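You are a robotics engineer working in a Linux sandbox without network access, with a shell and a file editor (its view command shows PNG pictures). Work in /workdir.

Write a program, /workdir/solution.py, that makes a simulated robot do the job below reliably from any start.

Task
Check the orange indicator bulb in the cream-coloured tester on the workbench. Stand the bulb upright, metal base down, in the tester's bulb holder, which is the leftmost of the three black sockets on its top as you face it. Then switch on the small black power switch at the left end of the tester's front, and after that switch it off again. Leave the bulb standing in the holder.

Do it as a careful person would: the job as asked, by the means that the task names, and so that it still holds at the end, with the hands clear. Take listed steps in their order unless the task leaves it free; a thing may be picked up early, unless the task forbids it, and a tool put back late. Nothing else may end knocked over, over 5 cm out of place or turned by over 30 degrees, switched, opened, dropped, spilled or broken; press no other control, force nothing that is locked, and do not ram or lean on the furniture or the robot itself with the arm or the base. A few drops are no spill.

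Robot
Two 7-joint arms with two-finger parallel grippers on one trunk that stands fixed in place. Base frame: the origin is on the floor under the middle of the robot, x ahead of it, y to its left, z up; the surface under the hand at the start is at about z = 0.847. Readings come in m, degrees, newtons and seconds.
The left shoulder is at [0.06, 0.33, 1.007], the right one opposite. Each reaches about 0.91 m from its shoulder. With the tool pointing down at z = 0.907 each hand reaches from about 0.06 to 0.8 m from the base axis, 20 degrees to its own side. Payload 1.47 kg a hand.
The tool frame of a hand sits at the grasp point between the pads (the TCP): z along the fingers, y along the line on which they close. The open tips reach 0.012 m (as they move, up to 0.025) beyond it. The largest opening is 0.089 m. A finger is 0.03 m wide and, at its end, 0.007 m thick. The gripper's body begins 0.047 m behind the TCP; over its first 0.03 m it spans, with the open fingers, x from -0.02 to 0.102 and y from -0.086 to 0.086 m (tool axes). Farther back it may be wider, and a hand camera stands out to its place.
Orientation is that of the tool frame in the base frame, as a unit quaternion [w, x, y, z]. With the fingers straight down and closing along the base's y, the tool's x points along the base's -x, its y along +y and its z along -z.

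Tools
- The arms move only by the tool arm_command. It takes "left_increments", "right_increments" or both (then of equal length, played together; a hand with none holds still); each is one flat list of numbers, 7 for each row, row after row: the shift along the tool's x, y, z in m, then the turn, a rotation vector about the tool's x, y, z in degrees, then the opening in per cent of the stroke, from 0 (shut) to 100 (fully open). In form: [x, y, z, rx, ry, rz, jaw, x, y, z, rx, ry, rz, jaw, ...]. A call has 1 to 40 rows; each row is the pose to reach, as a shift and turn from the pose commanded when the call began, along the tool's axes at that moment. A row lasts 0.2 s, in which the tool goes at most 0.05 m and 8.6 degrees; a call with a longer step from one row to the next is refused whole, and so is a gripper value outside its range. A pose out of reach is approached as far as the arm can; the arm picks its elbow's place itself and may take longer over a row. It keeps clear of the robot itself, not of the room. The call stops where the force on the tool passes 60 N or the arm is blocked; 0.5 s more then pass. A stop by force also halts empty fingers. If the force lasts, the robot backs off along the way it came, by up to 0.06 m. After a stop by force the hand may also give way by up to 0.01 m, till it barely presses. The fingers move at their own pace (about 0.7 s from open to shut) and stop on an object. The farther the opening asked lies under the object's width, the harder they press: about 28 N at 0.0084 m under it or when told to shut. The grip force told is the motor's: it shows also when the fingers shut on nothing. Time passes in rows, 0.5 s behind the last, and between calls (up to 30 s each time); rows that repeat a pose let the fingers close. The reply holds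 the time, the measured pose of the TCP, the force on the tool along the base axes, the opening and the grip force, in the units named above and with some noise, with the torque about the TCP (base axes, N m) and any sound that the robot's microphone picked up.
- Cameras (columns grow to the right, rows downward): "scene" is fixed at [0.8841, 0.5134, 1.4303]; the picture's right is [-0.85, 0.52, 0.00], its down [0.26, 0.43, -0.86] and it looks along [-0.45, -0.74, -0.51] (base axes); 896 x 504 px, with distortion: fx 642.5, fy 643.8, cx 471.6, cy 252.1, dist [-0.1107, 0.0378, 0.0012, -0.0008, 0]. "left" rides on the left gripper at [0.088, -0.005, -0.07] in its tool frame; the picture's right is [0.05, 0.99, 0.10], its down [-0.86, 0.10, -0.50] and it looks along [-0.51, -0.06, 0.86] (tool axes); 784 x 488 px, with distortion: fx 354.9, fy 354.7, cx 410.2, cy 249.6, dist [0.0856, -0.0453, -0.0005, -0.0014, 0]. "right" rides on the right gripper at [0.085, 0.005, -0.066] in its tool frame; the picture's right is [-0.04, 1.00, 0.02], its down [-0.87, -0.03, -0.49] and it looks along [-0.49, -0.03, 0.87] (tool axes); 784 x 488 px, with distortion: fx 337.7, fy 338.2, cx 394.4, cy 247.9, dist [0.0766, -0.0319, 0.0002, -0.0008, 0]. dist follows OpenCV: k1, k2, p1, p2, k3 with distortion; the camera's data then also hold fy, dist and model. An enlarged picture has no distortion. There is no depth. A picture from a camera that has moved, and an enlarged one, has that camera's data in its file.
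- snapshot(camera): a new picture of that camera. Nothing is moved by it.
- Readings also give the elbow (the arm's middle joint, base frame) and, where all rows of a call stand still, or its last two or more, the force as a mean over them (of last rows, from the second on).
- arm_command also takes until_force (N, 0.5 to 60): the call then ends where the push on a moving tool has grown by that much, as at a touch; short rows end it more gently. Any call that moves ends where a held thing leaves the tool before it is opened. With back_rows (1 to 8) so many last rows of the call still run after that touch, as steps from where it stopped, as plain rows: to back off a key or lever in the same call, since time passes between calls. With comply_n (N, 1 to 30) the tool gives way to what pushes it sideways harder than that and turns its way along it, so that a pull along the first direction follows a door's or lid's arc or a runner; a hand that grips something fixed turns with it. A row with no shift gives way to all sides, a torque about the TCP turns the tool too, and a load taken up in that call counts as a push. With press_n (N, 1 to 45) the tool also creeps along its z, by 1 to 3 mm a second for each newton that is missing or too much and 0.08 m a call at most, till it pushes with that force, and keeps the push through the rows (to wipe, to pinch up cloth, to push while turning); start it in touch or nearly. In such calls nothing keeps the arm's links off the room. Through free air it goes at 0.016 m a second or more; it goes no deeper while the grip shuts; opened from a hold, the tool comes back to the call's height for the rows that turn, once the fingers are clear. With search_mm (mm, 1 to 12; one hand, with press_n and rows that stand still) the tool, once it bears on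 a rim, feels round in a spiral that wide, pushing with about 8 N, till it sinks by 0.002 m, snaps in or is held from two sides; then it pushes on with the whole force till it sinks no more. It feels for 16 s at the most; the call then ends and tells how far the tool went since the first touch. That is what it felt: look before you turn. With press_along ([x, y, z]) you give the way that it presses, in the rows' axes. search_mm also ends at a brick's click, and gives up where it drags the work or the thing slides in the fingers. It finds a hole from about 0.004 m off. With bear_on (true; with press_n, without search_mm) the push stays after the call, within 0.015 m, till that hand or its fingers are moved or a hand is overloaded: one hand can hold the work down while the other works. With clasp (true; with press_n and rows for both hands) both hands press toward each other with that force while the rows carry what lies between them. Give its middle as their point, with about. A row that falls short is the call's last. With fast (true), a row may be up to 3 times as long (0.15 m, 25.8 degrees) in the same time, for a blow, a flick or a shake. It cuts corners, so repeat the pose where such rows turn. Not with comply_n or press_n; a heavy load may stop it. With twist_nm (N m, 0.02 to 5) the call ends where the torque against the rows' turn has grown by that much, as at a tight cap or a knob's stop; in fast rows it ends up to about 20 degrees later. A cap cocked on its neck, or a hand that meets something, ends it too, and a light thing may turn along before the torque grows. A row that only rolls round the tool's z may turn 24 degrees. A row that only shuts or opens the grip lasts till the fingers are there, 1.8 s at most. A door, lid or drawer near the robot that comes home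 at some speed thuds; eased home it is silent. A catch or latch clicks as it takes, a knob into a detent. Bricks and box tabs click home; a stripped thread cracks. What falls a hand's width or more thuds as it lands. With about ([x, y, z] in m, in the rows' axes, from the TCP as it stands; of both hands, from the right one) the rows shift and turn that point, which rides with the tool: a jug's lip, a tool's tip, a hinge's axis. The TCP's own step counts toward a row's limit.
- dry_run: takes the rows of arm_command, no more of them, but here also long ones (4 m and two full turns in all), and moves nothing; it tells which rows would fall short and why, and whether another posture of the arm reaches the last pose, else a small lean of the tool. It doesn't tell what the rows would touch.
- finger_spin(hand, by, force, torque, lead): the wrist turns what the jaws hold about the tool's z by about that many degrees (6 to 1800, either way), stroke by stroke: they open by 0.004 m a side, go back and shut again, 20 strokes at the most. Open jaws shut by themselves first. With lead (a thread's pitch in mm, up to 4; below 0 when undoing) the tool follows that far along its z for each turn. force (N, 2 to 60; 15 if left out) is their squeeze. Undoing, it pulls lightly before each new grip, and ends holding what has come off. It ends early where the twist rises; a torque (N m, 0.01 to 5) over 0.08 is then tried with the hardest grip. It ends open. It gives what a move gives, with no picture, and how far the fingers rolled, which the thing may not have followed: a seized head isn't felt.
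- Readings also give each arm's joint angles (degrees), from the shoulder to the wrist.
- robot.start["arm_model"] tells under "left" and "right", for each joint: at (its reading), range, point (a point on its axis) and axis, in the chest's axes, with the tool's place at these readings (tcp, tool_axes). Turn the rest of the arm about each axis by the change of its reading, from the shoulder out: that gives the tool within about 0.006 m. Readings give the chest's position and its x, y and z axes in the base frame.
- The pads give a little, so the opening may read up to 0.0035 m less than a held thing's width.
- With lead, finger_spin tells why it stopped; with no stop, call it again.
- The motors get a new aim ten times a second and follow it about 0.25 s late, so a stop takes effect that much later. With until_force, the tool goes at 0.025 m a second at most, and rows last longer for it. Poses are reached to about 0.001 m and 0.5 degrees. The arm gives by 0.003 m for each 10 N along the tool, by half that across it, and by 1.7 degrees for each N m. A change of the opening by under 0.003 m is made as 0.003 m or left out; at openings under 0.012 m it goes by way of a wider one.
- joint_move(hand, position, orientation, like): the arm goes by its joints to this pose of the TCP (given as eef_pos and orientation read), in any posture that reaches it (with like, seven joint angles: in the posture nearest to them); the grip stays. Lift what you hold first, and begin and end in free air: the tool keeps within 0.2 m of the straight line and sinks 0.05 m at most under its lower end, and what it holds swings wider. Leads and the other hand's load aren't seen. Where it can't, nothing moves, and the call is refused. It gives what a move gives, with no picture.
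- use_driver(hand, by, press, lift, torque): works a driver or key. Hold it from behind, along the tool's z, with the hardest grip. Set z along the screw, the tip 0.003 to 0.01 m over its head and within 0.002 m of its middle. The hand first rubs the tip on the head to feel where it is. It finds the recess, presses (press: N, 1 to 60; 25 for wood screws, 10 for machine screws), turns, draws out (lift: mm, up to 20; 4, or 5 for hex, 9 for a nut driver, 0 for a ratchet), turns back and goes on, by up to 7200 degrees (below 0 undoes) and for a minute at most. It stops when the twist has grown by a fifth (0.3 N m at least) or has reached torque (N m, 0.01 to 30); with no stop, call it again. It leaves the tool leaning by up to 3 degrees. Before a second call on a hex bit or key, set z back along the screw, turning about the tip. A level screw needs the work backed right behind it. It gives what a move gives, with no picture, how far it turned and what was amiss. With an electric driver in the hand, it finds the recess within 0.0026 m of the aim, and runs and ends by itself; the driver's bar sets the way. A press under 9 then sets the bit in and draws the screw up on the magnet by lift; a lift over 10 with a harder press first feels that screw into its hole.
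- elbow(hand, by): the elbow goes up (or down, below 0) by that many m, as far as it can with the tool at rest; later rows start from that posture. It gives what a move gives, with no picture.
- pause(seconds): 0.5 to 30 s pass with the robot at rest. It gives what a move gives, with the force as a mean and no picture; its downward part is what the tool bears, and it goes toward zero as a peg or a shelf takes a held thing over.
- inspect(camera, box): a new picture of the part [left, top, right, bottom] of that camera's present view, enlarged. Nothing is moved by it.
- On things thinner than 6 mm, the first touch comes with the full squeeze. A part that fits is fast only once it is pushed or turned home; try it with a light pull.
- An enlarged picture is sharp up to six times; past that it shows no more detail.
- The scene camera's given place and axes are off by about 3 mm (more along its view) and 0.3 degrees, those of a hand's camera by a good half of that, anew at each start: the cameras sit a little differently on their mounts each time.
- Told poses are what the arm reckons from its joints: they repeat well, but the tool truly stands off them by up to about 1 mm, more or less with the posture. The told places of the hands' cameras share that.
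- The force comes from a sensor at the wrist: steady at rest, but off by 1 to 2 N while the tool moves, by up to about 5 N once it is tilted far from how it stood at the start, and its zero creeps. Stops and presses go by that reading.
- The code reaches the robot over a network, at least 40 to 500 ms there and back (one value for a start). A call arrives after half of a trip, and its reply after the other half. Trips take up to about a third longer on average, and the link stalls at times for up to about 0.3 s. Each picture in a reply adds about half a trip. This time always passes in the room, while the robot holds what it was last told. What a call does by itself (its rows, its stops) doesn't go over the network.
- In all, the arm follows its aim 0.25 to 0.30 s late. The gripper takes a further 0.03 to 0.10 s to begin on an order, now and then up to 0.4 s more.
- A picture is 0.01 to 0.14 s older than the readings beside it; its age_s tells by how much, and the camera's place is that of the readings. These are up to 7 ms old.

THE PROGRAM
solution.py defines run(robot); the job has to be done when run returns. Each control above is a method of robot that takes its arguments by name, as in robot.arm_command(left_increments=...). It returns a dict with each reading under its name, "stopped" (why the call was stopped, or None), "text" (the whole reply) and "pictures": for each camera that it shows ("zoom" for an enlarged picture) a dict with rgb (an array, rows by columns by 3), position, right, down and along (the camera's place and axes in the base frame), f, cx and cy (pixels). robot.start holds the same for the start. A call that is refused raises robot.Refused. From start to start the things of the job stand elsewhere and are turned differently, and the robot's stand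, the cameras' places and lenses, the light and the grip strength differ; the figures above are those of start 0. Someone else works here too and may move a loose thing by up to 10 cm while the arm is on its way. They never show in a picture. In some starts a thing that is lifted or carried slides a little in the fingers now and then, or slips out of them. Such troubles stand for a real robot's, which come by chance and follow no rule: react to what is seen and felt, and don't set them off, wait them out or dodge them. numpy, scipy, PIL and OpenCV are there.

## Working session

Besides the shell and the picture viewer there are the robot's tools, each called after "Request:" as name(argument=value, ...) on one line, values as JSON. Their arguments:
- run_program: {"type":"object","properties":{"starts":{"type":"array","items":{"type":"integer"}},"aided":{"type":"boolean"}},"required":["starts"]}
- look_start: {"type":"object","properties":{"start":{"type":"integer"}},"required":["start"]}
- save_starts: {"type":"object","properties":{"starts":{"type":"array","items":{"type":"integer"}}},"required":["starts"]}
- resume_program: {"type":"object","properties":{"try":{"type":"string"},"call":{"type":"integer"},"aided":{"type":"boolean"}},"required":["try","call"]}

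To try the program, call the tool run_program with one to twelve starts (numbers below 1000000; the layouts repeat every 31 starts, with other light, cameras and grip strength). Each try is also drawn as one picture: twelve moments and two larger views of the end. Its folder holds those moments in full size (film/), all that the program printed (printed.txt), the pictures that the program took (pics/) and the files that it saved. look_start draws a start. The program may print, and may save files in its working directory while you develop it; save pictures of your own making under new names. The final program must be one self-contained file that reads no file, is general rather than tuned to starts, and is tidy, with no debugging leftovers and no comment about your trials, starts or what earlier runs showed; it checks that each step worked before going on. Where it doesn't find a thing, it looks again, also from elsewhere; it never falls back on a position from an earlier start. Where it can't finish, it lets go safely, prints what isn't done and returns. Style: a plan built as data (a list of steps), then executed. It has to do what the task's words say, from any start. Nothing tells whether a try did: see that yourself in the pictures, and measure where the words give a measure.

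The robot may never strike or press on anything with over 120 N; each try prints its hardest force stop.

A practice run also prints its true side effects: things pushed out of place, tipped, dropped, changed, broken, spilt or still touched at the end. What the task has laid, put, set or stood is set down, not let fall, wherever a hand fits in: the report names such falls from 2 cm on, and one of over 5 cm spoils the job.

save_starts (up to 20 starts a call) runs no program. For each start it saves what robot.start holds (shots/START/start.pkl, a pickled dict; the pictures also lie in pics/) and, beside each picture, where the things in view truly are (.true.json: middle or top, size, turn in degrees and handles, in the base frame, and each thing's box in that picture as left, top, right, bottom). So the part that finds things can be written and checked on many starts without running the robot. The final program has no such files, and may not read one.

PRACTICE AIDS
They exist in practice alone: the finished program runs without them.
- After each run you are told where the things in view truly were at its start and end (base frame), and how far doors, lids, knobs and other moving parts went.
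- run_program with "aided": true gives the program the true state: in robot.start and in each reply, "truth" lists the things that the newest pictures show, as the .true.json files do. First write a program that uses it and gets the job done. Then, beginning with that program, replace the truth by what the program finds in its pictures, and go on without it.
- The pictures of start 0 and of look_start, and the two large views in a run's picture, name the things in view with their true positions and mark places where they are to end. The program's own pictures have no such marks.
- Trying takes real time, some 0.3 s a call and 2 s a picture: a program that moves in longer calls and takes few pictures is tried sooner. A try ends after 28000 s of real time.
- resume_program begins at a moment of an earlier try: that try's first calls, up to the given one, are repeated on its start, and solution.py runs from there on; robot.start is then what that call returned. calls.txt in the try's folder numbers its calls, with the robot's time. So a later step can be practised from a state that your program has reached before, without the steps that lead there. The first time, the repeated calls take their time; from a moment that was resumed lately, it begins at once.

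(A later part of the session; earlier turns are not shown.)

View /workdir/pics/m_scene0.png

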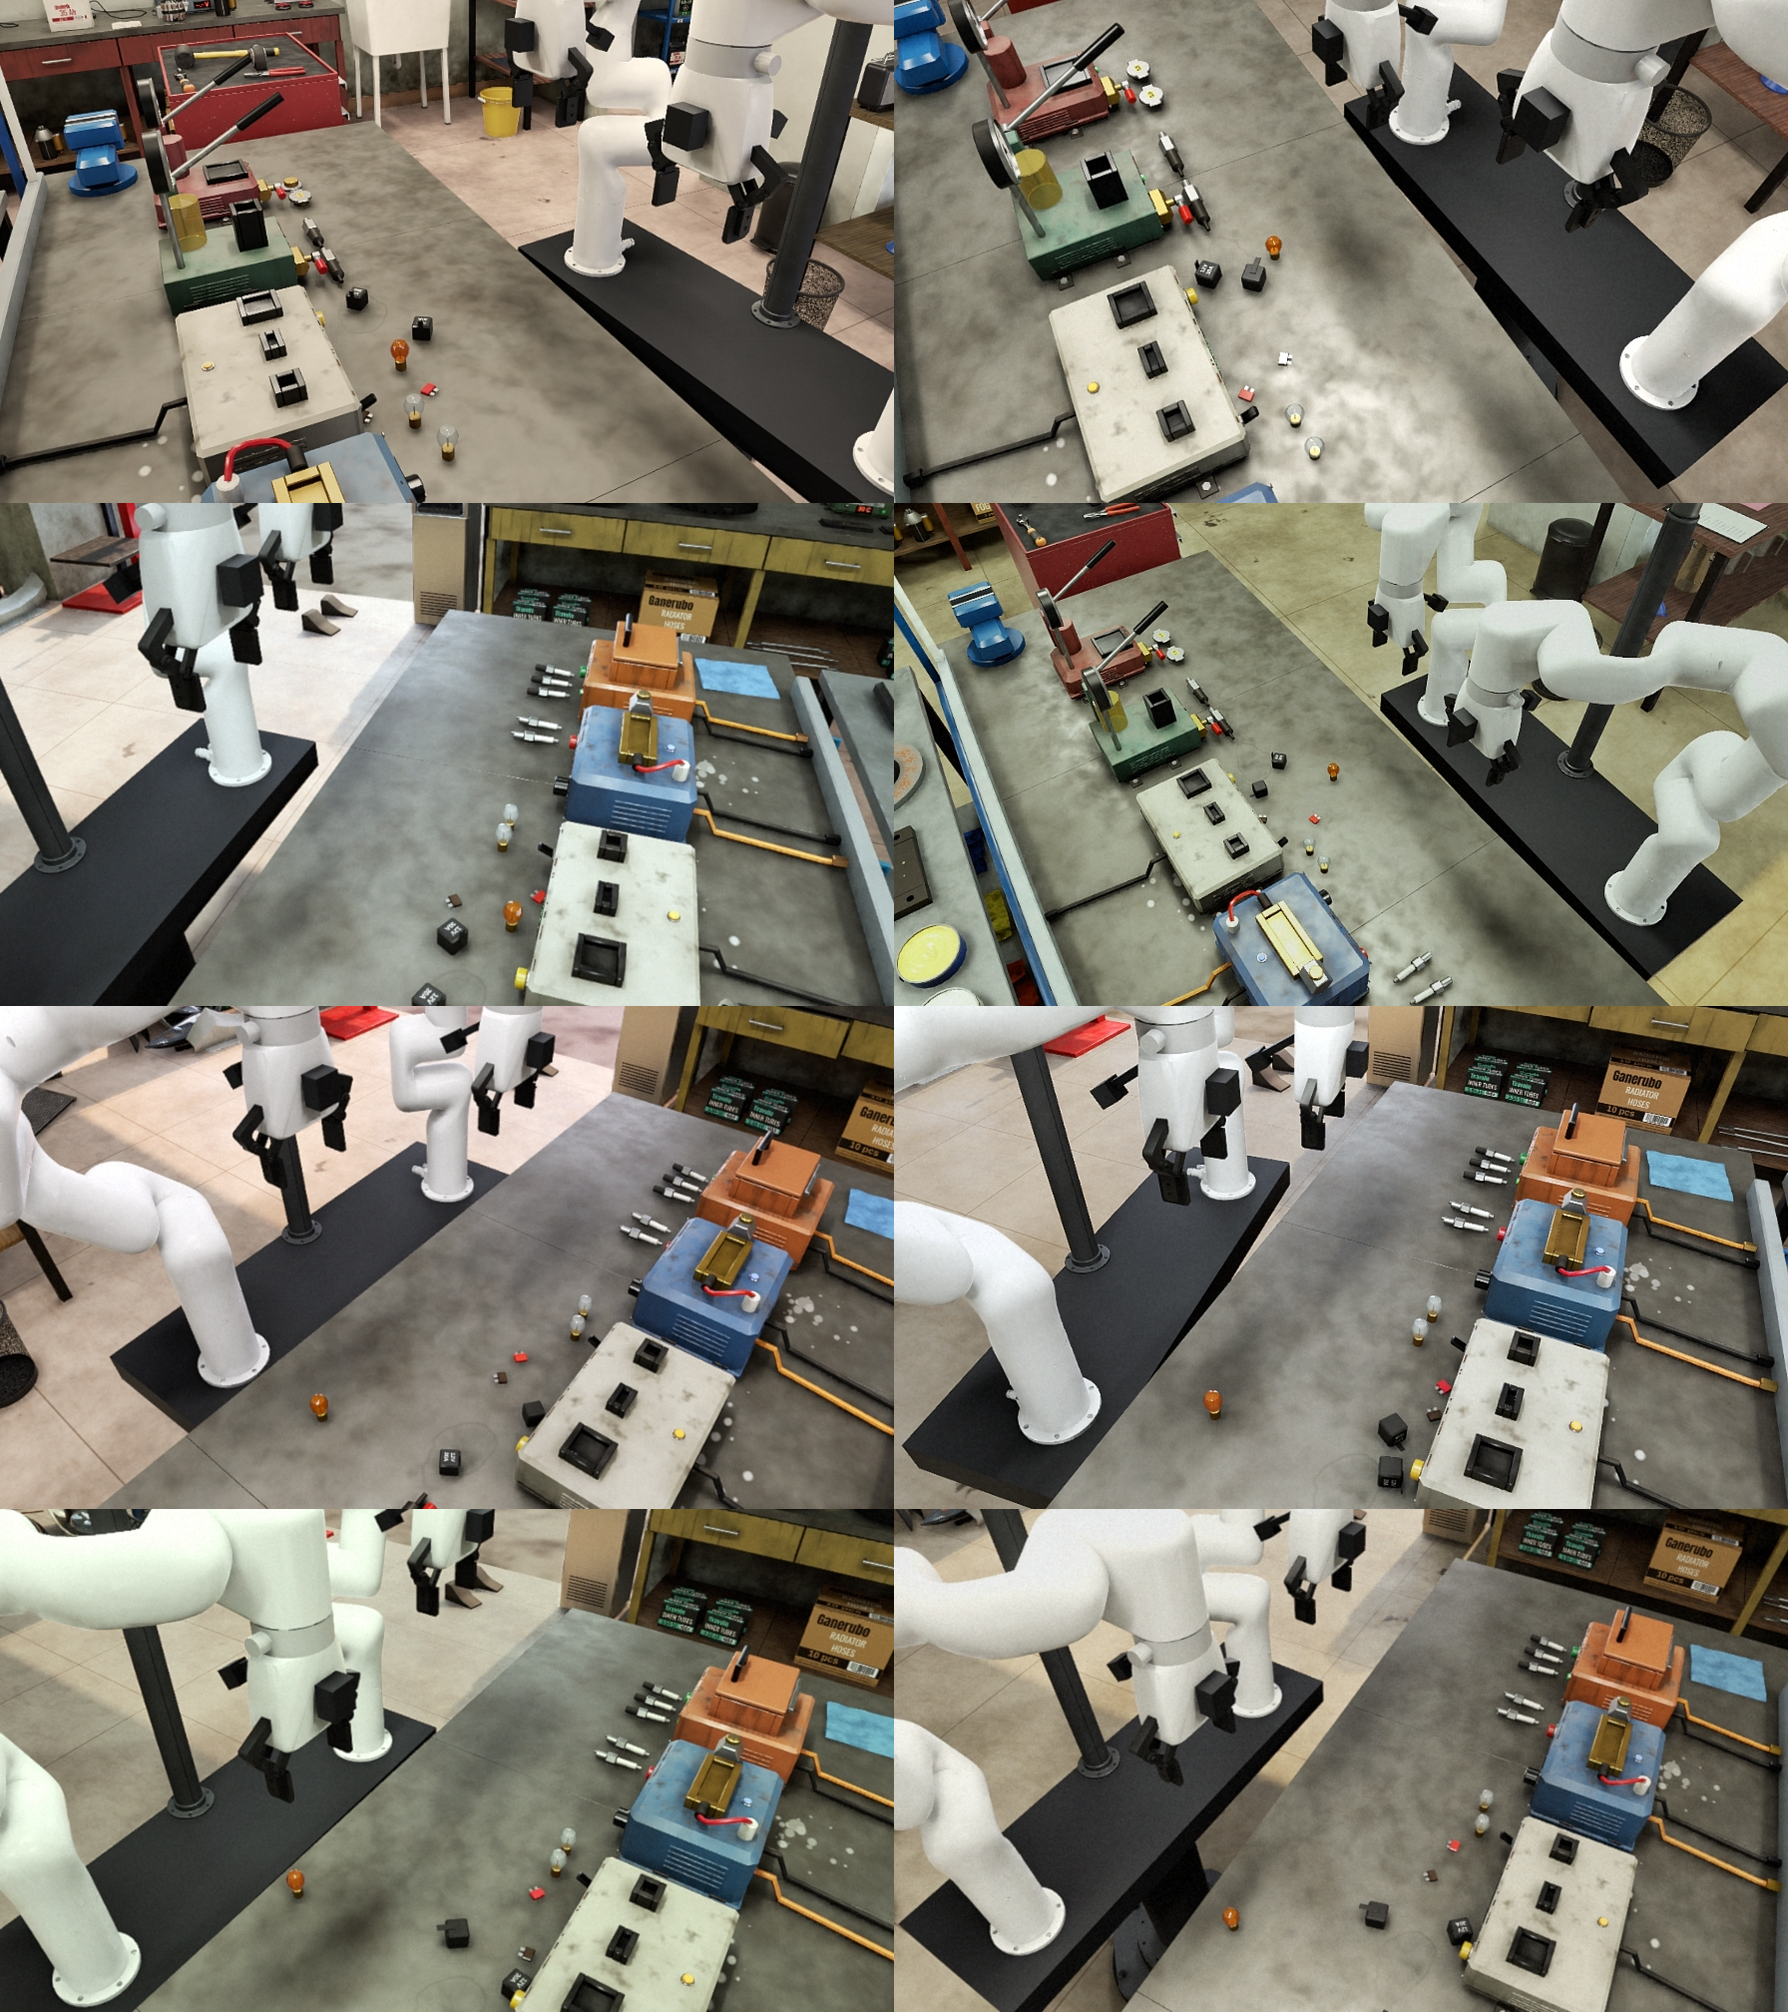

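View /workdir/pics/m_right0.png

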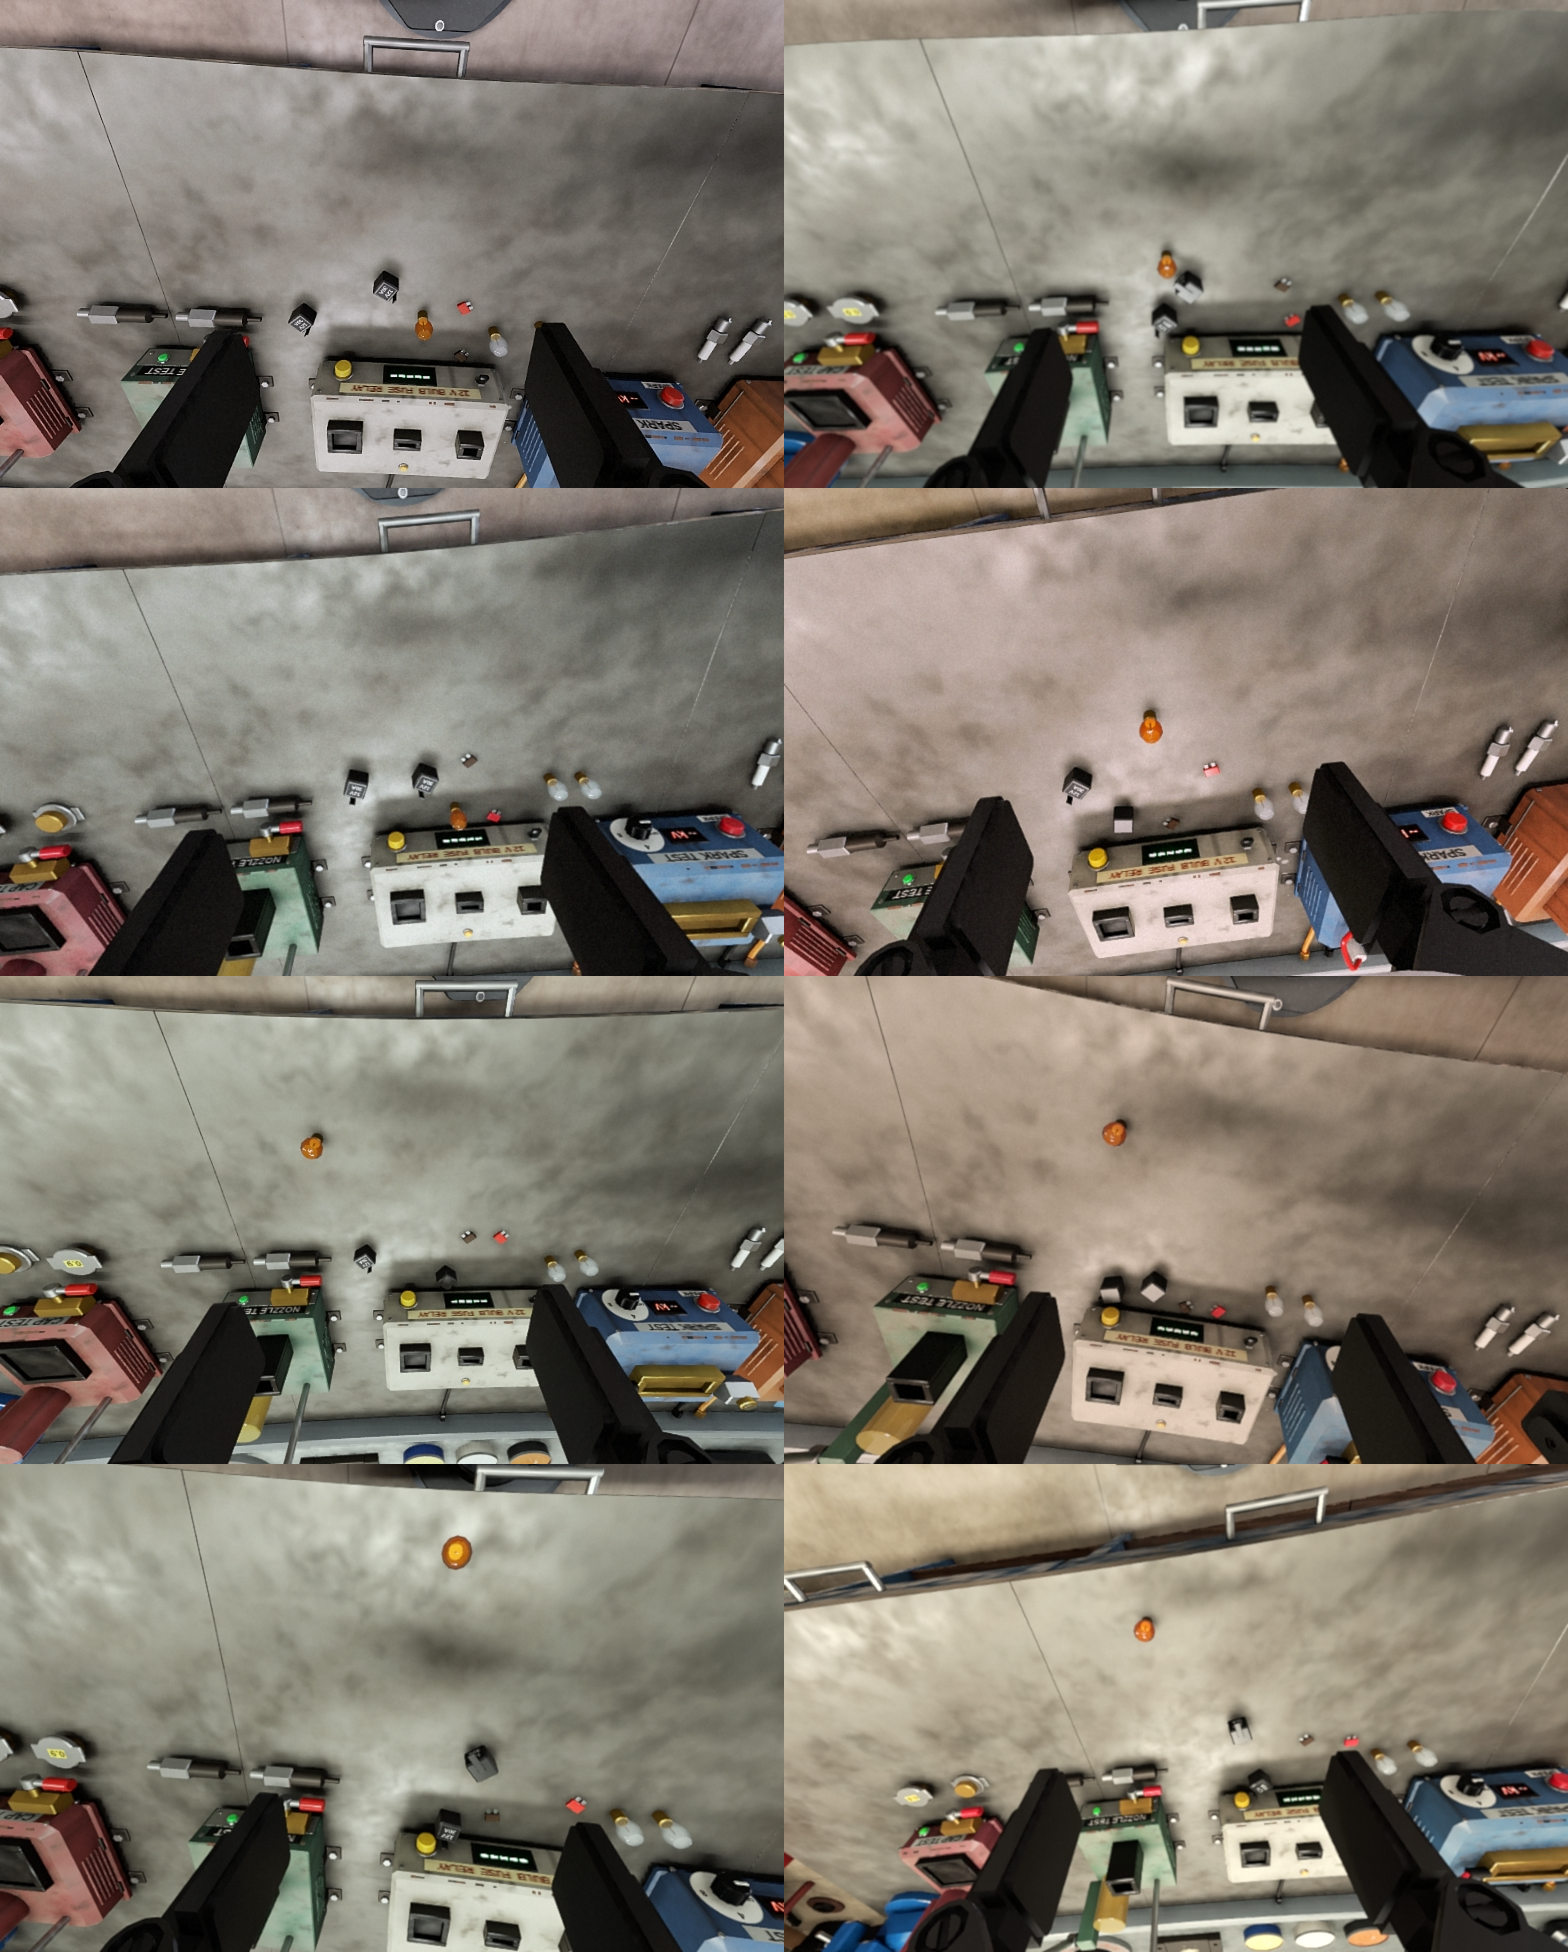

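```bash
cd /workdir && cat > tab2.py <<'E'
import json,os,numpy as np
for s in sorted(int(x) for x in os.listdir('shots')):
    L={}
    for c in ['scene','right','left']:
        for t in json.load(open(f'shots/{s}/pics/000_{c}.true.json'))['things']:
            L[(t['name'],tuple(t.get('centre',t.get('top'))))]=t
    h=[t for t in L.values() if t['name']=='bulb holder'][0]
    a=np.radians(h['yaw']+90);R=np.array([[np.cos(a),-np.sin(a),0],[np.sin(a),np.cos(a),0],[0,0,1]])
    f=lambda p:tuple(int(v) for v in np.round((np.array(p)-h['top'])@R*1000))
    o=[]
    for (n,c),t in sorted(L.items()):
        if n in('indicator bulb','relay','tail light bulb'): o.append(f"{n[:3]}{f(c)[:2]}")
        if n=='tester power switch': o.append(f"piv{f(t['pivot'])}")
        if n=='chamber pressure dial': o.append(f"dial{f(t['pivot'])}")
    print(s,' '.join(o))
E
python3 tab2.py
cat > solution.py <<'E'
import numpy as np, pickle
from scipy.spatial.transform import Rotation as Rot

def quat2R(q): return Rot.from_quat([q[1],q[2],q[3],q[0]]).as_matrix()
def R2quat(R):
    q=Rot.from_matrix(R).as_quat(); return [float(q[3]),float(q[0]),float(q[1]),float(q[2])]
def lean(az,tilt):
    a,t=np.radians([az,tilt])
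    z=np.array([np.sin(t)*np.cos(a),np.sin(t)*np.sin(a),-np.cos(t)])
    x=np.array([np.cos(t)*np.cos(a),np.cos(t)*np.sin(a),np.sin(t)])
    return np.column_stack([x,np.cross(z,x),z])
class Bot:
    def __init__(s,robot):
        s.r=robot; s.last=robot.start; s.jaw={'left':100,'right':100}
    def pose(s,h): return np.array(s.last[h+'_eef_pos']),quat2R(s.last[h+'_orientation'])
    def rows(s,h,p,R,jaw,step=0.04,turn=8):
        p0,R0=s.pose(h)
        d=R0.T@(np.array(p)-p0); w=Rot.from_matrix(R0.T@R).as_rotvec(degrees=True)
        n=int(max(1,np.ceil(np.linalg.norm(d)/step),np.ceil(np.linalg.norm(w)/turn)))
        return [float(v) for i in range(1,n+1) for v in [*(d*i/n),*(w*i/n),jaw]]
    def move(s,h,p,R,jaw=None,step=0.04,**k):
        if jaw is not None: s.jaw[h]=jaw
        s.last=s.r.arm_command(**{h+'_increments':s.rows(h,p,R,s.jaw[h],step)},**k)
        print('move',h,np.round(p,4),s.last[h+'_eef_pos'],s.last[h+'_joint angles'],s.last['stopped'],list(s.last['pictures']),s.last['t'])
        return s.last
def run(robot):
    b=Bot(robot)
    T={t['name']:t for t in robot.start['truth']['things']} if isinstance(robot.start['truth'],dict) else {t['name']:t for t in robot.start['truth']}
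    H=np.array(T['bulb holder']['top']); S=np.array(T['tester power switch']['pivot']); B=np.array(T['indicator bulb']['centre'])
    for h in ['left','right']:
        for sg in (1,-1):
            r=robot.dry_run(**{h+'_increments':[0,0,0,0,0,sg*90,100,0,0,0,0,0,sg*179,100]})
            print(h,sg,{k:v for k,v in r.items() if k not in('pictures','truth')})
    for h,y,az in [('left',0.25,-20),('right',-0.25,20)]:
        b.last=robot.joint_move(hand=h,position=[0.5,y,1.1],orientation=R2quat(lean(az,45)))
        print(b.last['text'])
    b.move('right',H+[-0.02,0,0.09],lean(15,45))
    print(b.last['text'])
    robot.snapshot(camera='right')
    r=robot.inspect(camera='right',box=[300,250,500,450])
    print(r['text'],{k:(v if k!='rgb' else v.shape) for k,v in r['pictures']['zoom'].items()})
    b.move('right',S+[-0.07,-0.02,0.05],lean(10,65))
    robot.snapshot(camera='right')
    b.move('right',[0.55,-0.05,1.05],lean(0,45),jaw=30)
    b.move('left',[0.52,0.15,1.0],lean(-90,90))
    robot.snapshot(camera='left')
    robot.snapshot(camera='scene')
E
```

```text
0 dial(-69, 161, -40) ind(-161, -76) rel(-217, -131) rel(-155, -248) tai(-153, 97) tai(-138, 32) piv(-70, 16, -48)
1 ind(-223, -221) rel(-175, -191) rel(-115, -228) tai(-137, 36) tai(-140, 85) piv(-69, 15, -48)
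2 ind(-108, -94) rel(-175, -139) rel(-175, -239) tai(-148, 91) tai(-148, 46) piv(-70, 15, -48)
3 dial(-69, 161, -40) ind(-274, -88) rel(-199, -189) rel(-125, -146) tai(-130, 90) tai(-130, 41) piv(-69, 16, -48)
4 dial(-70, 161, -40) ind(-341, -302) rel(-151, -256) rel(-103, -126) tai(-140, 90) tai(-129, 45) piv(-71, 16, -48)
5 dial(-71, 160, -40) ind(-352, -202) rel(-128, -135) rel(-110, -194) tai(-145, 34) tai(-140, 90) piv(-70, 15, -48)
6 dial(-70, 160, -40) ind(-423, -196) rel(-196, -135) rel(-92, -163) tai(-140, 90) tai(-135, 42) piv(-69, 15, -48)
7 ind(-403, -295) rel(-217, -185) tai(-140, 90) tai(-130, 36) piv(-70, 15, -47)
8 dial(-70, 160, -40) ind(-155, -53) rel(-199, -104) rel(-175, -247) tai(-134, 46) tai(-129, 92) piv(-71, 15, -48)
9 dial(-70, 161, -40) ind(-456, -223) rel(-165, -235) rel(-166, -161) tai(-140, 46) tai(-140, 91) piv(-71, 16, -48)
10 ind(-391, -268) rel(-190, -237) rel(-148, -118) piv(-70, 15, -48)
11 dial(-68, 160, -40) ind(-204, -221) rel(-200, -102) rel(-145, -259) tai(-151, 90) tai(-141, 35) piv(-70, 15, -48)
12 dial(-70, 160, -40) ind(-301, -158) rel(-188, -163) rel(-131, -219) tai(-151, 89) tai(-134, 33) piv(-70, 15, -48)
13 dial(-70, 160, -40) ind(-351, -78) rel(-192, -183) rel(-98, -121) tai(-146, 41) tai(-130, 97) piv(-70, 15, -48)
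14 dial(-69, 160, -40) ind(-270, -131) rel(-211, -215) tai(-150, 40) tai(-138, 100) piv(-70, 15, -48)
15 ind(-289, -44) rel(-214, -209) tai(-146, 92) tai(-130, 44) piv(-70, 15, -48)
```

Request:
run_program(starts=[0], aided=true)

```text
start 0: the program ran to its end; ended at 19 s after 15 calls; force stops 0; side effects: none; picture: runs/002_start0/film.png
truly, at the start (base frame, m): indicator bulb middle [0.608, -0.12, 0.871], turned 127.0 degrees; bulb holder top [0.775, -0.058, 0.935], turned -95.0 degrees; tester power switch middle [0.693, -0.035, 0.894], turned to 0.0 degrees (shut 0.0, open 50.0); relay middle [0.547, -0.17, 0.86], turned -37.0 degrees; tail light bulb middle [0.631, 0.052, 0.871], turned -54.0 degrees; tail light bulb middle [0.64, -0.014, 0.871], turned -141.0 degrees; fuse middle [0.597, -0.06, 0.85], turned 29.0 degrees; relay middle [0.599, -0.292, 0.86], turned -51.0 degrees; chamber pressure dial middle [0.707, 0.109, 0.895], turned to 0.0 degrees (shut 0.0, open 180.0); new spark plug middle [0.654, 0.295, 0.856], turned -3.0 degrees; continuity test button middle [0.679, -0.24, 0.882], slid to -0.0 (shut 0.0, open 0.006); spark test button middle [0.722, 0.233, 0.897], slid to -0.0 (shut 0.0, open 0.006)
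truly, at the end (base frame, m): indicator bulb middle [0.608, -0.12, 0.871], turned 127.0 degrees; bulb holder top [0.775, -0.058, 0.935], turned -95.0 degrees; tester power switch middle [0.693, -0.035, 0.894], turned to 0.0 degrees (shut 0.0, open 50.0); tail light bulb middle [0.631, 0.052, 0.871], turned -54.0 degrees; tail light bulb middle [0.64, -0.014, 0.871], turned -141.0 degrees; fuse middle [0.597, -0.06, 0.85], turned 29.0 degrees; chamber pressure dial middle [0.707, 0.109, 0.895], turned to 0.0 degrees (shut 0.0, open 180.0); relay middle [0.547, -0.17, 0.86], turned -37.0 degrees; new spark plug middle [0.654, 0.295, 0.856], turned -3.0 degrees; spark test button middle [0.722, 0.233, 0.897], slid to -0.0 (shut 0.0, open 0.006); scorched fuse middle [0.692, -0.06, 0.85], turned 42.0 degrees; new spark plug middle [0.658, 0.345, 0.856], turned -10.0 degrees; continuity test button middle [0.679, -0.24, 0.882], slid to -0.0 (shut 0.0, open 0.006); relay middle [0.599, -0.292, 0.86], turned -51.0 degrees; injector tester bleed valve middle [0.621, -0.4, 0.879], turned to 90.0 degrees (shut 0.0, open 90.0); diesel injector middle [0.595, -0.41, 0.859], turned -5.0 degrees
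truly, parts that move: tester power switch turns from 0 (shut) to 50 (open) degrees: 0 at the start, 0 to 0 on the way, 0 at the end; chamber pressure dial turns from 0 (shut) to 180 (open) degrees: 0 at the start, 0 to 0 on the way, 0 at the end; continuity test button slides from 0 (shut) to 6 (open) mm: -0 at the start, -0 to -0 on the way, -0 at the end; spark test button slides from 0 (shut) to 6 (open) mm: -0 at the start, -0 to -0 on the way, -0 at the end; blast button slides from 0 (shut) to 6 (open) mm: -0 at the start, -0 to -0 on the way, -0 at the end; injector tester bleed valve turns from 0 (shut) to 90 (open) degrees: 90 at the start, 90 to 90 on the way, 90 at the end; main bench second drawer slides from 0 (shut) to 340 (open) mm: 0 at the start, 0 to 0 on the way, 0 at the end
 -22.8, -20.7, 103.9, -7.9, 97.4, -140.6]
right_elbow: [0.0409, -0.3981, 1.2959]
chest position: [-0.0, -0.0001, 1.007]
chest axes: [[1.0, 0.0001, 0.0], [-0.0001, 1.0, -0.0001], [0.0, 0.0001, 1.0]]
t: 6.7
left_eef_pos: [0.4999, 0.2498, 1.0998]
left_orientation: [0.066, 0.91, -0.16, 0.377]
left_wrist_force: [-0.5, 0.2, 0.6]
left_moment: [0.0, 0.02, -0.02]
left_gripper_width: 0.0887
left_grasp_force: 0.1
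left_joint angles: [-26.2, -40.1, 28.7, 142.9, 52.2, 37.9, -48.6]
left_elbow: [-0.0661, 0.24, 1.261]
right_eef_pos: [0.4993, -0.2503, 1.0995]
right_orientation: [-0.066, 0.91, 0.161, 0.377]
right_wrist_force: [0.1, 0.1, -0.3]
right_moment: [-0.01, -0.01, -0.01]
right_gripper_width: 0.0887
right_grasp_force: 0.0
right_joint angles: [-26.3, -40.2, 28.8, 143.1, 52.4, 38.0, -48.9]
right_elbow: [-0.0672, -0.2389, 1.26]
chest position: [-0.0, -0.0001, 1.007]
chest axes: [[1.0, 0.0, 0.0], [0.0, 1.0, 0.0], [0.0, 0.0, 1.0]]
move right [ 0.755 -0.058  1.025] [0.7559, -0.0577, 1.0264] [-122.5, -35.8, 136.0, 88.3, 38.3, 22.5, -15.7] None [] 9.8
t: 9.8
left_eef_pos: [0.4997, 0.2499, 1.0998]
left_orientation: [0.066, 0.91, -0.16, 0.377]
left_wrist_force: [-0.6, 0.0, 0.7]
left_moment: [0.03, 0.02, 0.01]
left_gripper_width: 0.0887
left_grasp_force: 0.1
left_joint angles: [-26.2, -40.1, 28.7, 143.0, 52.2, 37.9, -48.6]
left_elbow: [-0.0661, 0.24, 1.261]
right_eef_pos: [0.7559, -0.0577, 1.0264]
right_orientation: [-0.049, 0.917, 0.119, 0.377]
right_wrist_force: [0.0, -0.1, 0.3]
right_moment: [-0.01, 0.03, 0.01]
right_gripper_width: 0.0887
right_grasp_force: 0.0
right_joint angles: [-122.5, -35.8, 136.0, 88.3, 38.3, 22.5, -15.7]
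right_elbow: [0.1991, -0.1789, 1.223]
right joints allow a turn about the tool's z of: [200.0, -190.0]
chest position: [-0.0, -0.0001, 1.007]
chest axes: [[1.0, 0.0, 0.0001], [0.0, 1.0, 0.0], [-0.0001, 0.0, 1.0]]
2.50 times; it has an f, cx and cy of its own {'position': array([ 0.7695, -0.0583,  1.1315]), 'right': array([ 0.24  , -0.97  , -0.0381]), 'down': array([-0.9379, -0.2216, -0.2669]), 'along': array([ 0.2505,  0.0999, -0.963 ]), 'f': 844.9, 'cx': 378.1, 'cy': -5.2, 'age_s': 0.036, 'rgb': (488, 784, 3)}
move right [ 0.637 -0.056  0.937] [0.6366, -0.0558, 0.9355] [-126.3, -28.5, 161.3, 126.5, 33.7, -38.1, -7.3] None [] 12.5
move right [ 0.55 -0.05  1.05] [0.5503, -0.0501, 1.0505] [-56.5, -53.7, 78.1, 123.5, 53.8, 33.9, -0.4] None [] 14.9
move left [0.52 0.15 1.  ] [0.5202, 0.1503, 1.001] [-8.3, 17.5, -1.1, 122.4, 83.0, 96.5, -140.2] None [] 17.9
```

```bash
cd /workdir && ls -R runs/002_start0 | head -50; cat runs/002_start0/calls.txt; head -c 2500 runs/002_start0/printed.txt
cat > mont.py <<'E'
import sys
from PIL import Image
def mont(files,out,cols=2,scale=1.0):
    ims=[Image.open(f).convert('RGB') for f in files]
    ims=[im.resize((int(im.width*scale),int(im.height*scale)),Image.LANCZOS) for im in ims]
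    w=max(i.width for i in ims);h=max(i.height for i in ims)
    M=Image.new('RGB',(w*cols,h*((len(ims)+cols-1)//cols)))
    for i,im in enumerate(ims): M.paste(im,((i%cols)*w,(i//cols)*h))
    M.save(out)
if __name__=='__main__': mont(sys.argv[4:],sys.argv[1],int(sys.argv[2]),float(sys.argv[3]))
E
python3 mont.py pics/a.png 2 1 $(ls runs/002_start0/pics/*.png | grep -v 000_)
```

```text
runs/002_start0:
calls.txt
film
film.png
pics
printed.txt
solution.py

runs/002_start0/film:
00_0s.png
01_0s.png
02_7s.png
03_7s.png
04_12s.png
05_12s.png
06_18s.png
07_18s.png
08_19s.png
09_19s.png
10_19s.png
11_19s.png

runs/002_start0/pics:
000_left.json
000_left.png
000_right.json
000_right.png
000_scene.json
000_scene.png
009_right.json
009_right.png
010_zoom.json
010_zoom.png
013_right.json
013_right.png
017_left.json
017_left.png
018_scene.json
018_scene.png
1 0.2 s dry_run
2 0.4 s dry_run
3 0.8 s dry_run
4 1.0 s dry_run
5 3.8 s joint_move
6 6.7 s joint_move
7 9.8 s arm_command
8 10.1 s snapshot
9 10.5 s inspect
10 12.5 s arm_command
11 12.7 s snapshot
12 14.9 s arm_command
13 17.9 s arm_command
14 18.2 s snapshot
15 18.7 s snapshot
left 1 {'stopped': None, 'text': 'left hand would fall short: row 2 (row 2: joint 1, 7 at its end (1 is at the shoulder); short by 0.001 m and 77.0 degrees; another posture of the arm reaches the last pose)', 'left hand would fall short': 'row 2 (row 2: joint 1, 7 at its end (1 is at the shoulder); short by 0.001 m and 77.0 degrees; another posture of the arm reaches the last pose)'}
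left -1 {'stopped': None, 'text': 'every row is in reach', 'every row is in reach': ''}
right 1 {'stopped': None, 'text': 'every row is in reach', 'every row is in reach': ''}
right -1 {'stopped': None, 'text': "right hand would fall short: row 2 (row 2: the arm would meet the robot's body; short by 0.0 m and 78.0 degrees; another posture of the arm reaches the last pose)", 'right hand would fall short': "row 2 (row 2: the arm would meet the robot's body; short by 0.0 m and 78.0 degrees; another posture of the arm reaches the last pose)"}
t: 3.8
left_eef_pos: [0.5002, 0.25, 1.0994]
left_orientation: [0.067, 0.91, -0.159, 0.377]
left_wrist_force: [-0.8, 0.2, 0.1]
left_moment: [0.0, -0.06, 0.01]
left_gripper_width: 0.0887
left_grasp_force: 0.0
left_joint angles: [-26.3, -40.0, 28.8, 142.9, 52.3, 37.9, -48.5]
left_elbow: [-0.0661, 0.24, 1.261]
right_eef_pos: [0.3621, -0.1492, 1.1696]
right_orientation: [0.0, 0.0, 1.0, 0.0]
right_wrist_force: [0.1, 0.1, -0.1]
right_moment: [-0.02, 0.01, 0.0]
right_gripper_width: 0.0887
right_grasp_force: 0.0
right_joint angles: [59.6, -22.8, -20.7, 103.9, -7.9, 97.4, -140.6]
right_elbow: [0.0409, -0.3981, 1.2959]
chest position: [-0.0, -0.0001, 1.007]
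chest axes: [[1.0, 0.0001, 0.0], [-0.0001, 1.0, -0.0001], [0.0, 0.0001, 1.0]]
t: 6.7
left_eef_pos: [0.4999, 0.2498, 1.0998]
left_orientation: [0.066, 0.91, -0.16, 0.377]
left_wrist_force: [-0.5, 0.2, 0.6]
left_moment: [0.0, 0.02, -0.02]
left_gripper_width: 0.0887
left_grasp_force: 0.1
left_joint angles: [-26.2, -40.1, 28.7, 142.9, 52.2, 37.9, -48.6]
left_elbow: [-0.0661, 0.24, 1.261]
right_eef_pos: [0.4993, -0.2503, 1.0995]
right_orientation: [-0.066, 0.91, 0.161, 0.377]
right_wrist_force: [0.1, 0.1, -0.3]
right_moment: [-0.01, -0.01, -0.01]
right_gripper_width: 0.0887
right_grasp_force: 0.0
right_joint angles: [-26.3, -40.2, 28.8, 143.1, 52.4, 38.0, -48.9]
right_elbow: [-0.0672, -0.2389, 1.26]
chest position: [-0.0, -0.0001, 1.007]
chest axes: [[1.0, 0.0, 0.0], [0.0, 1.0, 0.0], [0.0, 0.0, 1.0]]
move right [ 0.755 -0.058  1.025] [0.7559, -0.0577, 1.0264] [-122.5, -35.8, 136.0, 88.3, 38.3, 22.5, -15.7
```

View /workdir/pics/a.png

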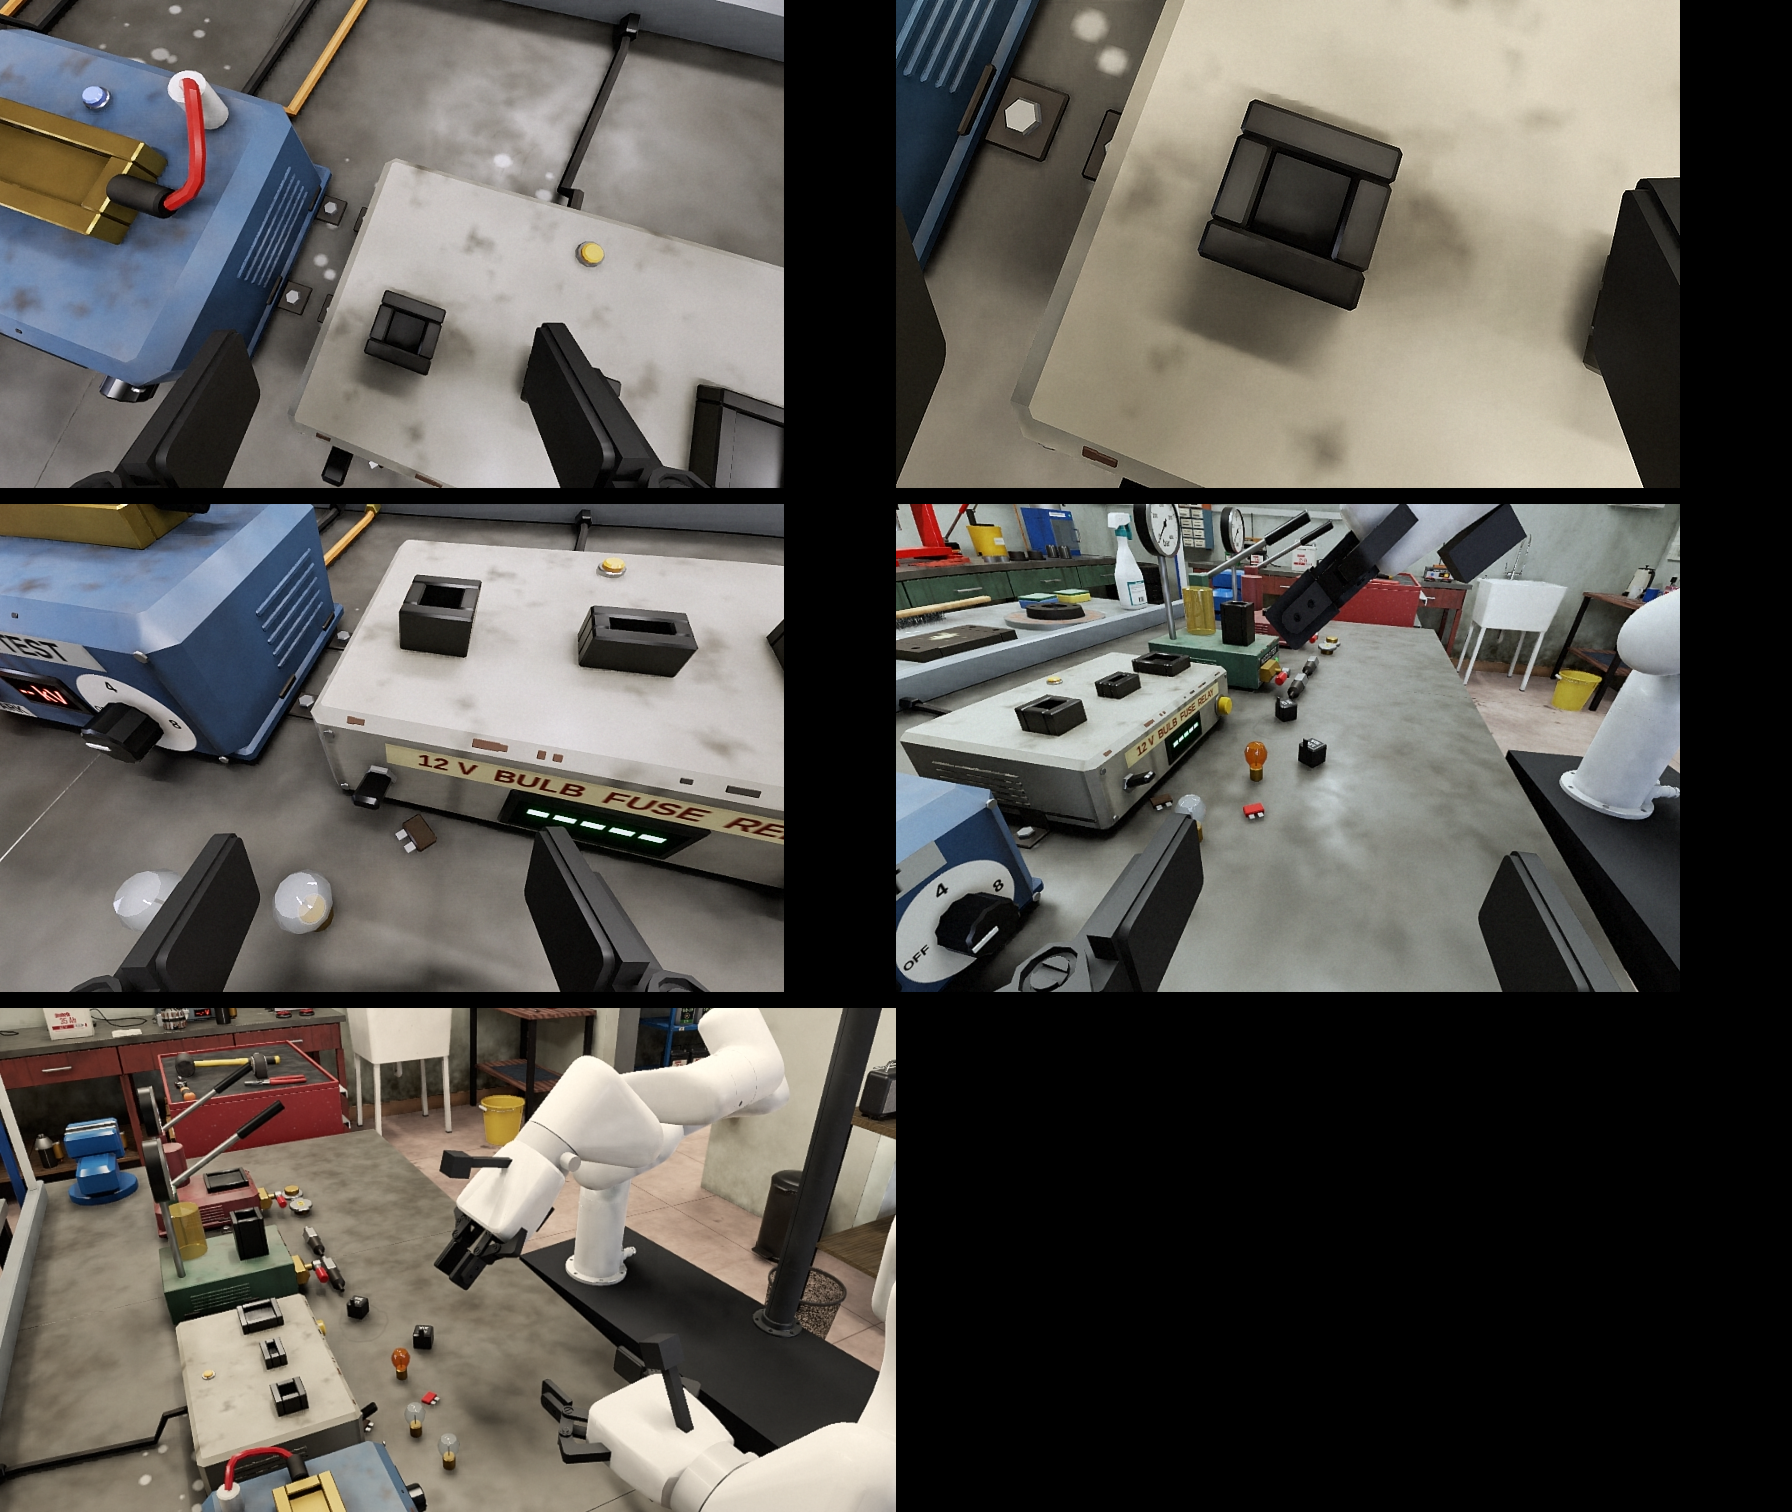

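```bash
cd /workdir && python3 - <<'E'
s=open('solution.py').read()
head=s[:s.index('def run')]
open('head.py','w').write(head)
open('solution.py','w').write(head+'''
import cv2
def proj(p,P):
    R=np.array([p['right'],p['down'],p['along']]); c=R@(np.array(P)-p['position'])
    K=np.array([[p['f'],0,p['cx']],[0,p.get('fy',p['f']),p['cy']],[0,0,1]])
    return cv2.projectPoints(c[None],np.zeros(3),np.zeros(3),K,np.array(p.get('dist',[0]*5),float))[0].ravel()
def run(robot):
    b=Bot(robot)
    T={t['name']:t for t in robot.start['truth']['things']} if isinstance(robot.start['truth'],dict) else {t['name']:t for t in robot.start['truth']}
    H=np.array(T['bulb holder']['top']); S=np.array(T['tester power switch']['centre']); B=np.array(T['indicator bulb']['centre'])
    def zoom(cam,Ps,ws):
        p=robot.snapshot(camera=cam)['pictures'][cam]
        for P,w in zip(Ps,ws):
            u,v=proj(p,P); r=robot.inspect(camera=cam,box=[u-w,v-w*.62,u+w,v+w*.62]); print(r['text'])
    for h,y,az in [('left',0.25,-20),('right',-0.25,20)]:
        b.last=robot.joint_move(hand=h,position=[0.5,y,1.1],orientation=R2quat(lean(az,45)))
    b.move('right',[0.60,-0.1,1.05],lean(0,60))
    robot.snapshot(camera='right')
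    b.move('right',[0.70,-0.13,1.08],lean(0,50))
    zoom('right',[H+[0,-0.08,0]],[260])
    b.move('right',[0.665,-0.15,1.0],lean(75,75))
    b.move('right',[0.665,-0.17,0.96],lean(75,85))
    zoom('right',[S],[70])
    b.move('right',[0.60,-0.17,1.0],lean(50,75))
    b.move('right',[0.50,-0.24,0.96],lean(45,88))
    zoom('right',[B,S,H],[80,66,66])
    b.move('right',[0.60,-0.10,1.09],lean(0,45),jaw=100)
    b.move('left',[0.55,0.15,1.05],lean(-90,90))
    for j in (100,50,28,5):
        b.move('right',[0.60,-0.10,1.09],lean(0,45),jaw=j)
        print(b.last['right_gripper_width'])
        zoom('left',[[0.55,-0.1,1.14]],[180])
        robot.snapshot(camera='right')
''')
E
```

```text
(no output)
```

Request:
run_program(starts=[0], aided=true)

```text
start 0: the program crashed; ended at 28 s after 22 calls; force stops 0; side effects: none; picture: runs/003_start0/film.png
truly, at the start (base frame, m): indicator bulb middle [0.608, -0.12, 0.871], turned 127.0 degrees; bulb holder top [0.775, -0.058, 0.935], turned -95.0 degrees; tester power switch middle [0.693, -0.035, 0.894], turned to 0.0 degrees (shut 0.0, open 50.0); relay middle [0.547, -0.17, 0.86], turned -37.0 degrees; tail light bulb middle [0.631, 0.052, 0.871], turned -54.0 degrees; tail light bulb middle [0.64, -0.014, 0.871], turned -141.0 degrees; fuse middle [0.597, -0.06, 0.85], turned 29.0 degrees; relay middle [0.599, -0.292, 0.86], turned -51.0 degrees; chamber pressure dial middle [0.707, 0.109, 0.895], turned to 0.0 degrees (shut 0.0, open 180.0); new spark plug middle [0.654, 0.295, 0.856], turned -3.0 degrees; continuity test button middle [0.679, -0.24, 0.882], slid to -0.0 (shut 0.0, open 0.006); spark test button middle [0.722, 0.233, 0.897], slid to -0.0 (shut 0.0, open 0.006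)
truly, at the end (base frame, m): indicator bulb middle [0.608, -0.12, 0.871], turned 127.0 degrees; bulb holder top [0.775, -0.058, 0.935], turned -95.0 degrees; tester power switch middle [0.693, -0.035, 0.894], turned to 0.0 degrees (shut 0.0, open 50.0); relay middle [0.547, -0.17, 0.86], turned -37.0 degrees; continuity test button middle [0.679, -0.24, 0.882], slid to -0.0 (shut 0.0, open 0.006); fuse middle [0.597, -0.06, 0.85], turned 29.0 degrees; tail light bulb middle [0.631, 0.052, 0.871], turned -54.0 degrees; chamber pressure dial middle [0.707, 0.109, 0.895], turned to 0.0 degrees (shut 0.0, open 180.0); relay middle [0.599, -0.292, 0.86], turned -51.0 degrees; tail light bulb middle [0.64, -0.014, 0.871], turned -141.0 degrees; spark test button middle [0.722, 0.233, 0.897], slid to -0.0 (shut 0.0, open 0.006); scorched fuse middle [0.692, -0.06, 0.85], turned 42.0 degrees; new spark plug middle [0.654, 0.295, 0.856], turned -3.0 degrees; new spark plug middle [0.658, 0.345, 0.856], turned -10.0 degrees; injector tester bleed valve middle [0.621, -0.4, 0.879], turned to 90.0 degrees (shut 0.0, open 90.0); diesel injector middle [0.595, -0.41, 0.859], turned -5.0 degrees
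truly, parts that move: tester power switch turns from 0 (shut) to 50 (open) degrees: 0 at the start, 0 to 0 on the way, 0 at the end; chamber pressure dial turns from 0 (shut) to 180 (open) degrees: 0 at the start, 0 to 0 on the way, 0 at the end; continuity test button slides from 0 (shut) to 6 (open) mm: -0 at the start, -0 to -0 on the way, -0 at the end; spark test button slides from 0 (shut) to 6 (open) mm: -0 at the start, -0 to -0 on the way, -0 at the end; blast button slides from 0 (shut) to 6 (open) mm: -0 at the start, -0 to -0 on the way, -0 at the end; injector tester bleed valve turns from 0 (shut) to 90 (open) degrees: 90 at the start, 90 to 90 on the way, 90 at the end; main bench second drawer slides from 0 (shut) to 340 (open) mm: 0 at the start, 0 to 0 on the way, 0 at the end
move right [ 0.6  -0.1   1.05] [0.6003, -0.1003, 1.0503] [-63.9, -38.7, 91.2, 129.1, 56.5, -0.1, -9.8] None [] 7.5
move right [ 0.7  -0.13  1.08] [0.7002, -0.1286, 1.0803] [-91.4, -37.8, 100.0, 105.9, 46.8, 21.4, -9.4] None [] 9.5
1.54 times; it has an f, cx and cy of its own
move right [ 0.665 -0.15   1.   ] [0.6649, -0.1502, 1.0002] [-151.7, -29.2, 141.4, 103.4, 97.1, 85.3, -125.2] None [] 13.4
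move right [ 0.665 -0.17   0.96 ] [0.665, -0.1703, 0.961] [-154.4, -39.1, 139.0, 104.2, 108.1, 98.8, -132.4] None [] 14.6
5.62 times; it has an f, cx and cy of its own
move right [ 0.6  -0.17  1.  ] [0.5993, -0.1695, 0.9986] [-126.8, -1.1, 130.2, 133.8, 112.8, 49.8, -136.4] None [] 17.2
move right [ 0.5  -0.24  0.96] [0.5004, -0.2401, 0.9607] [-136.2, 10.6, 122.7, 156.9, 114.6, 66.2, -158.6] None [] 18.9
4.92 times; it has an f, cx and cy of its own
5.96 times; it has an f, cx and cy of its own
6.01 times; it has an f, cx and cy of its own
move right [ 0.6  -0.1   1.09] [0.56, -0.1577, 1.037] [-150.0, 9.4, 169.5, 126.1, 176.5, -0.9, -173.8] None [] 22.6
move left [0.55 0.15 1.05] [0.5509, 0.1504, 1.0503] [-9.3, 16.4, 0.6, 115.5, 84.0, 96.4, -132.5] None [] 25.7
move right [ 0.6  -0.1   1.09] [0.5605, -0.1555, 1.0387] [-155.4, 8.7, 175.2, 124.9, 176.4, -2.2, -172.4] None [] 26.7
0.0887
Traceback (most recent call last):
  File "solution.py", line 57, in run
    zoom('left',[[0.55,-0.1,1.14]],[180])
    ~~~~^^^^^^^^^^^^^^^^^^^^^^^^^^^^^^^^^
  File "solution.py", line 39, in zoom
    u,v=proj(p,P); r=robot.inspect(camera=cam,box=[u-w,v-w*.62,u+w,v+w*.62]); print(r['text'])
                     ~~~~~~~~~~~~~^^^^^^^^^^^^^^^^^^^^^^^^^^^^^^^^^^^^^^^^^^
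Refused: -75.85999101499678 is not a number from 0 to 488
```

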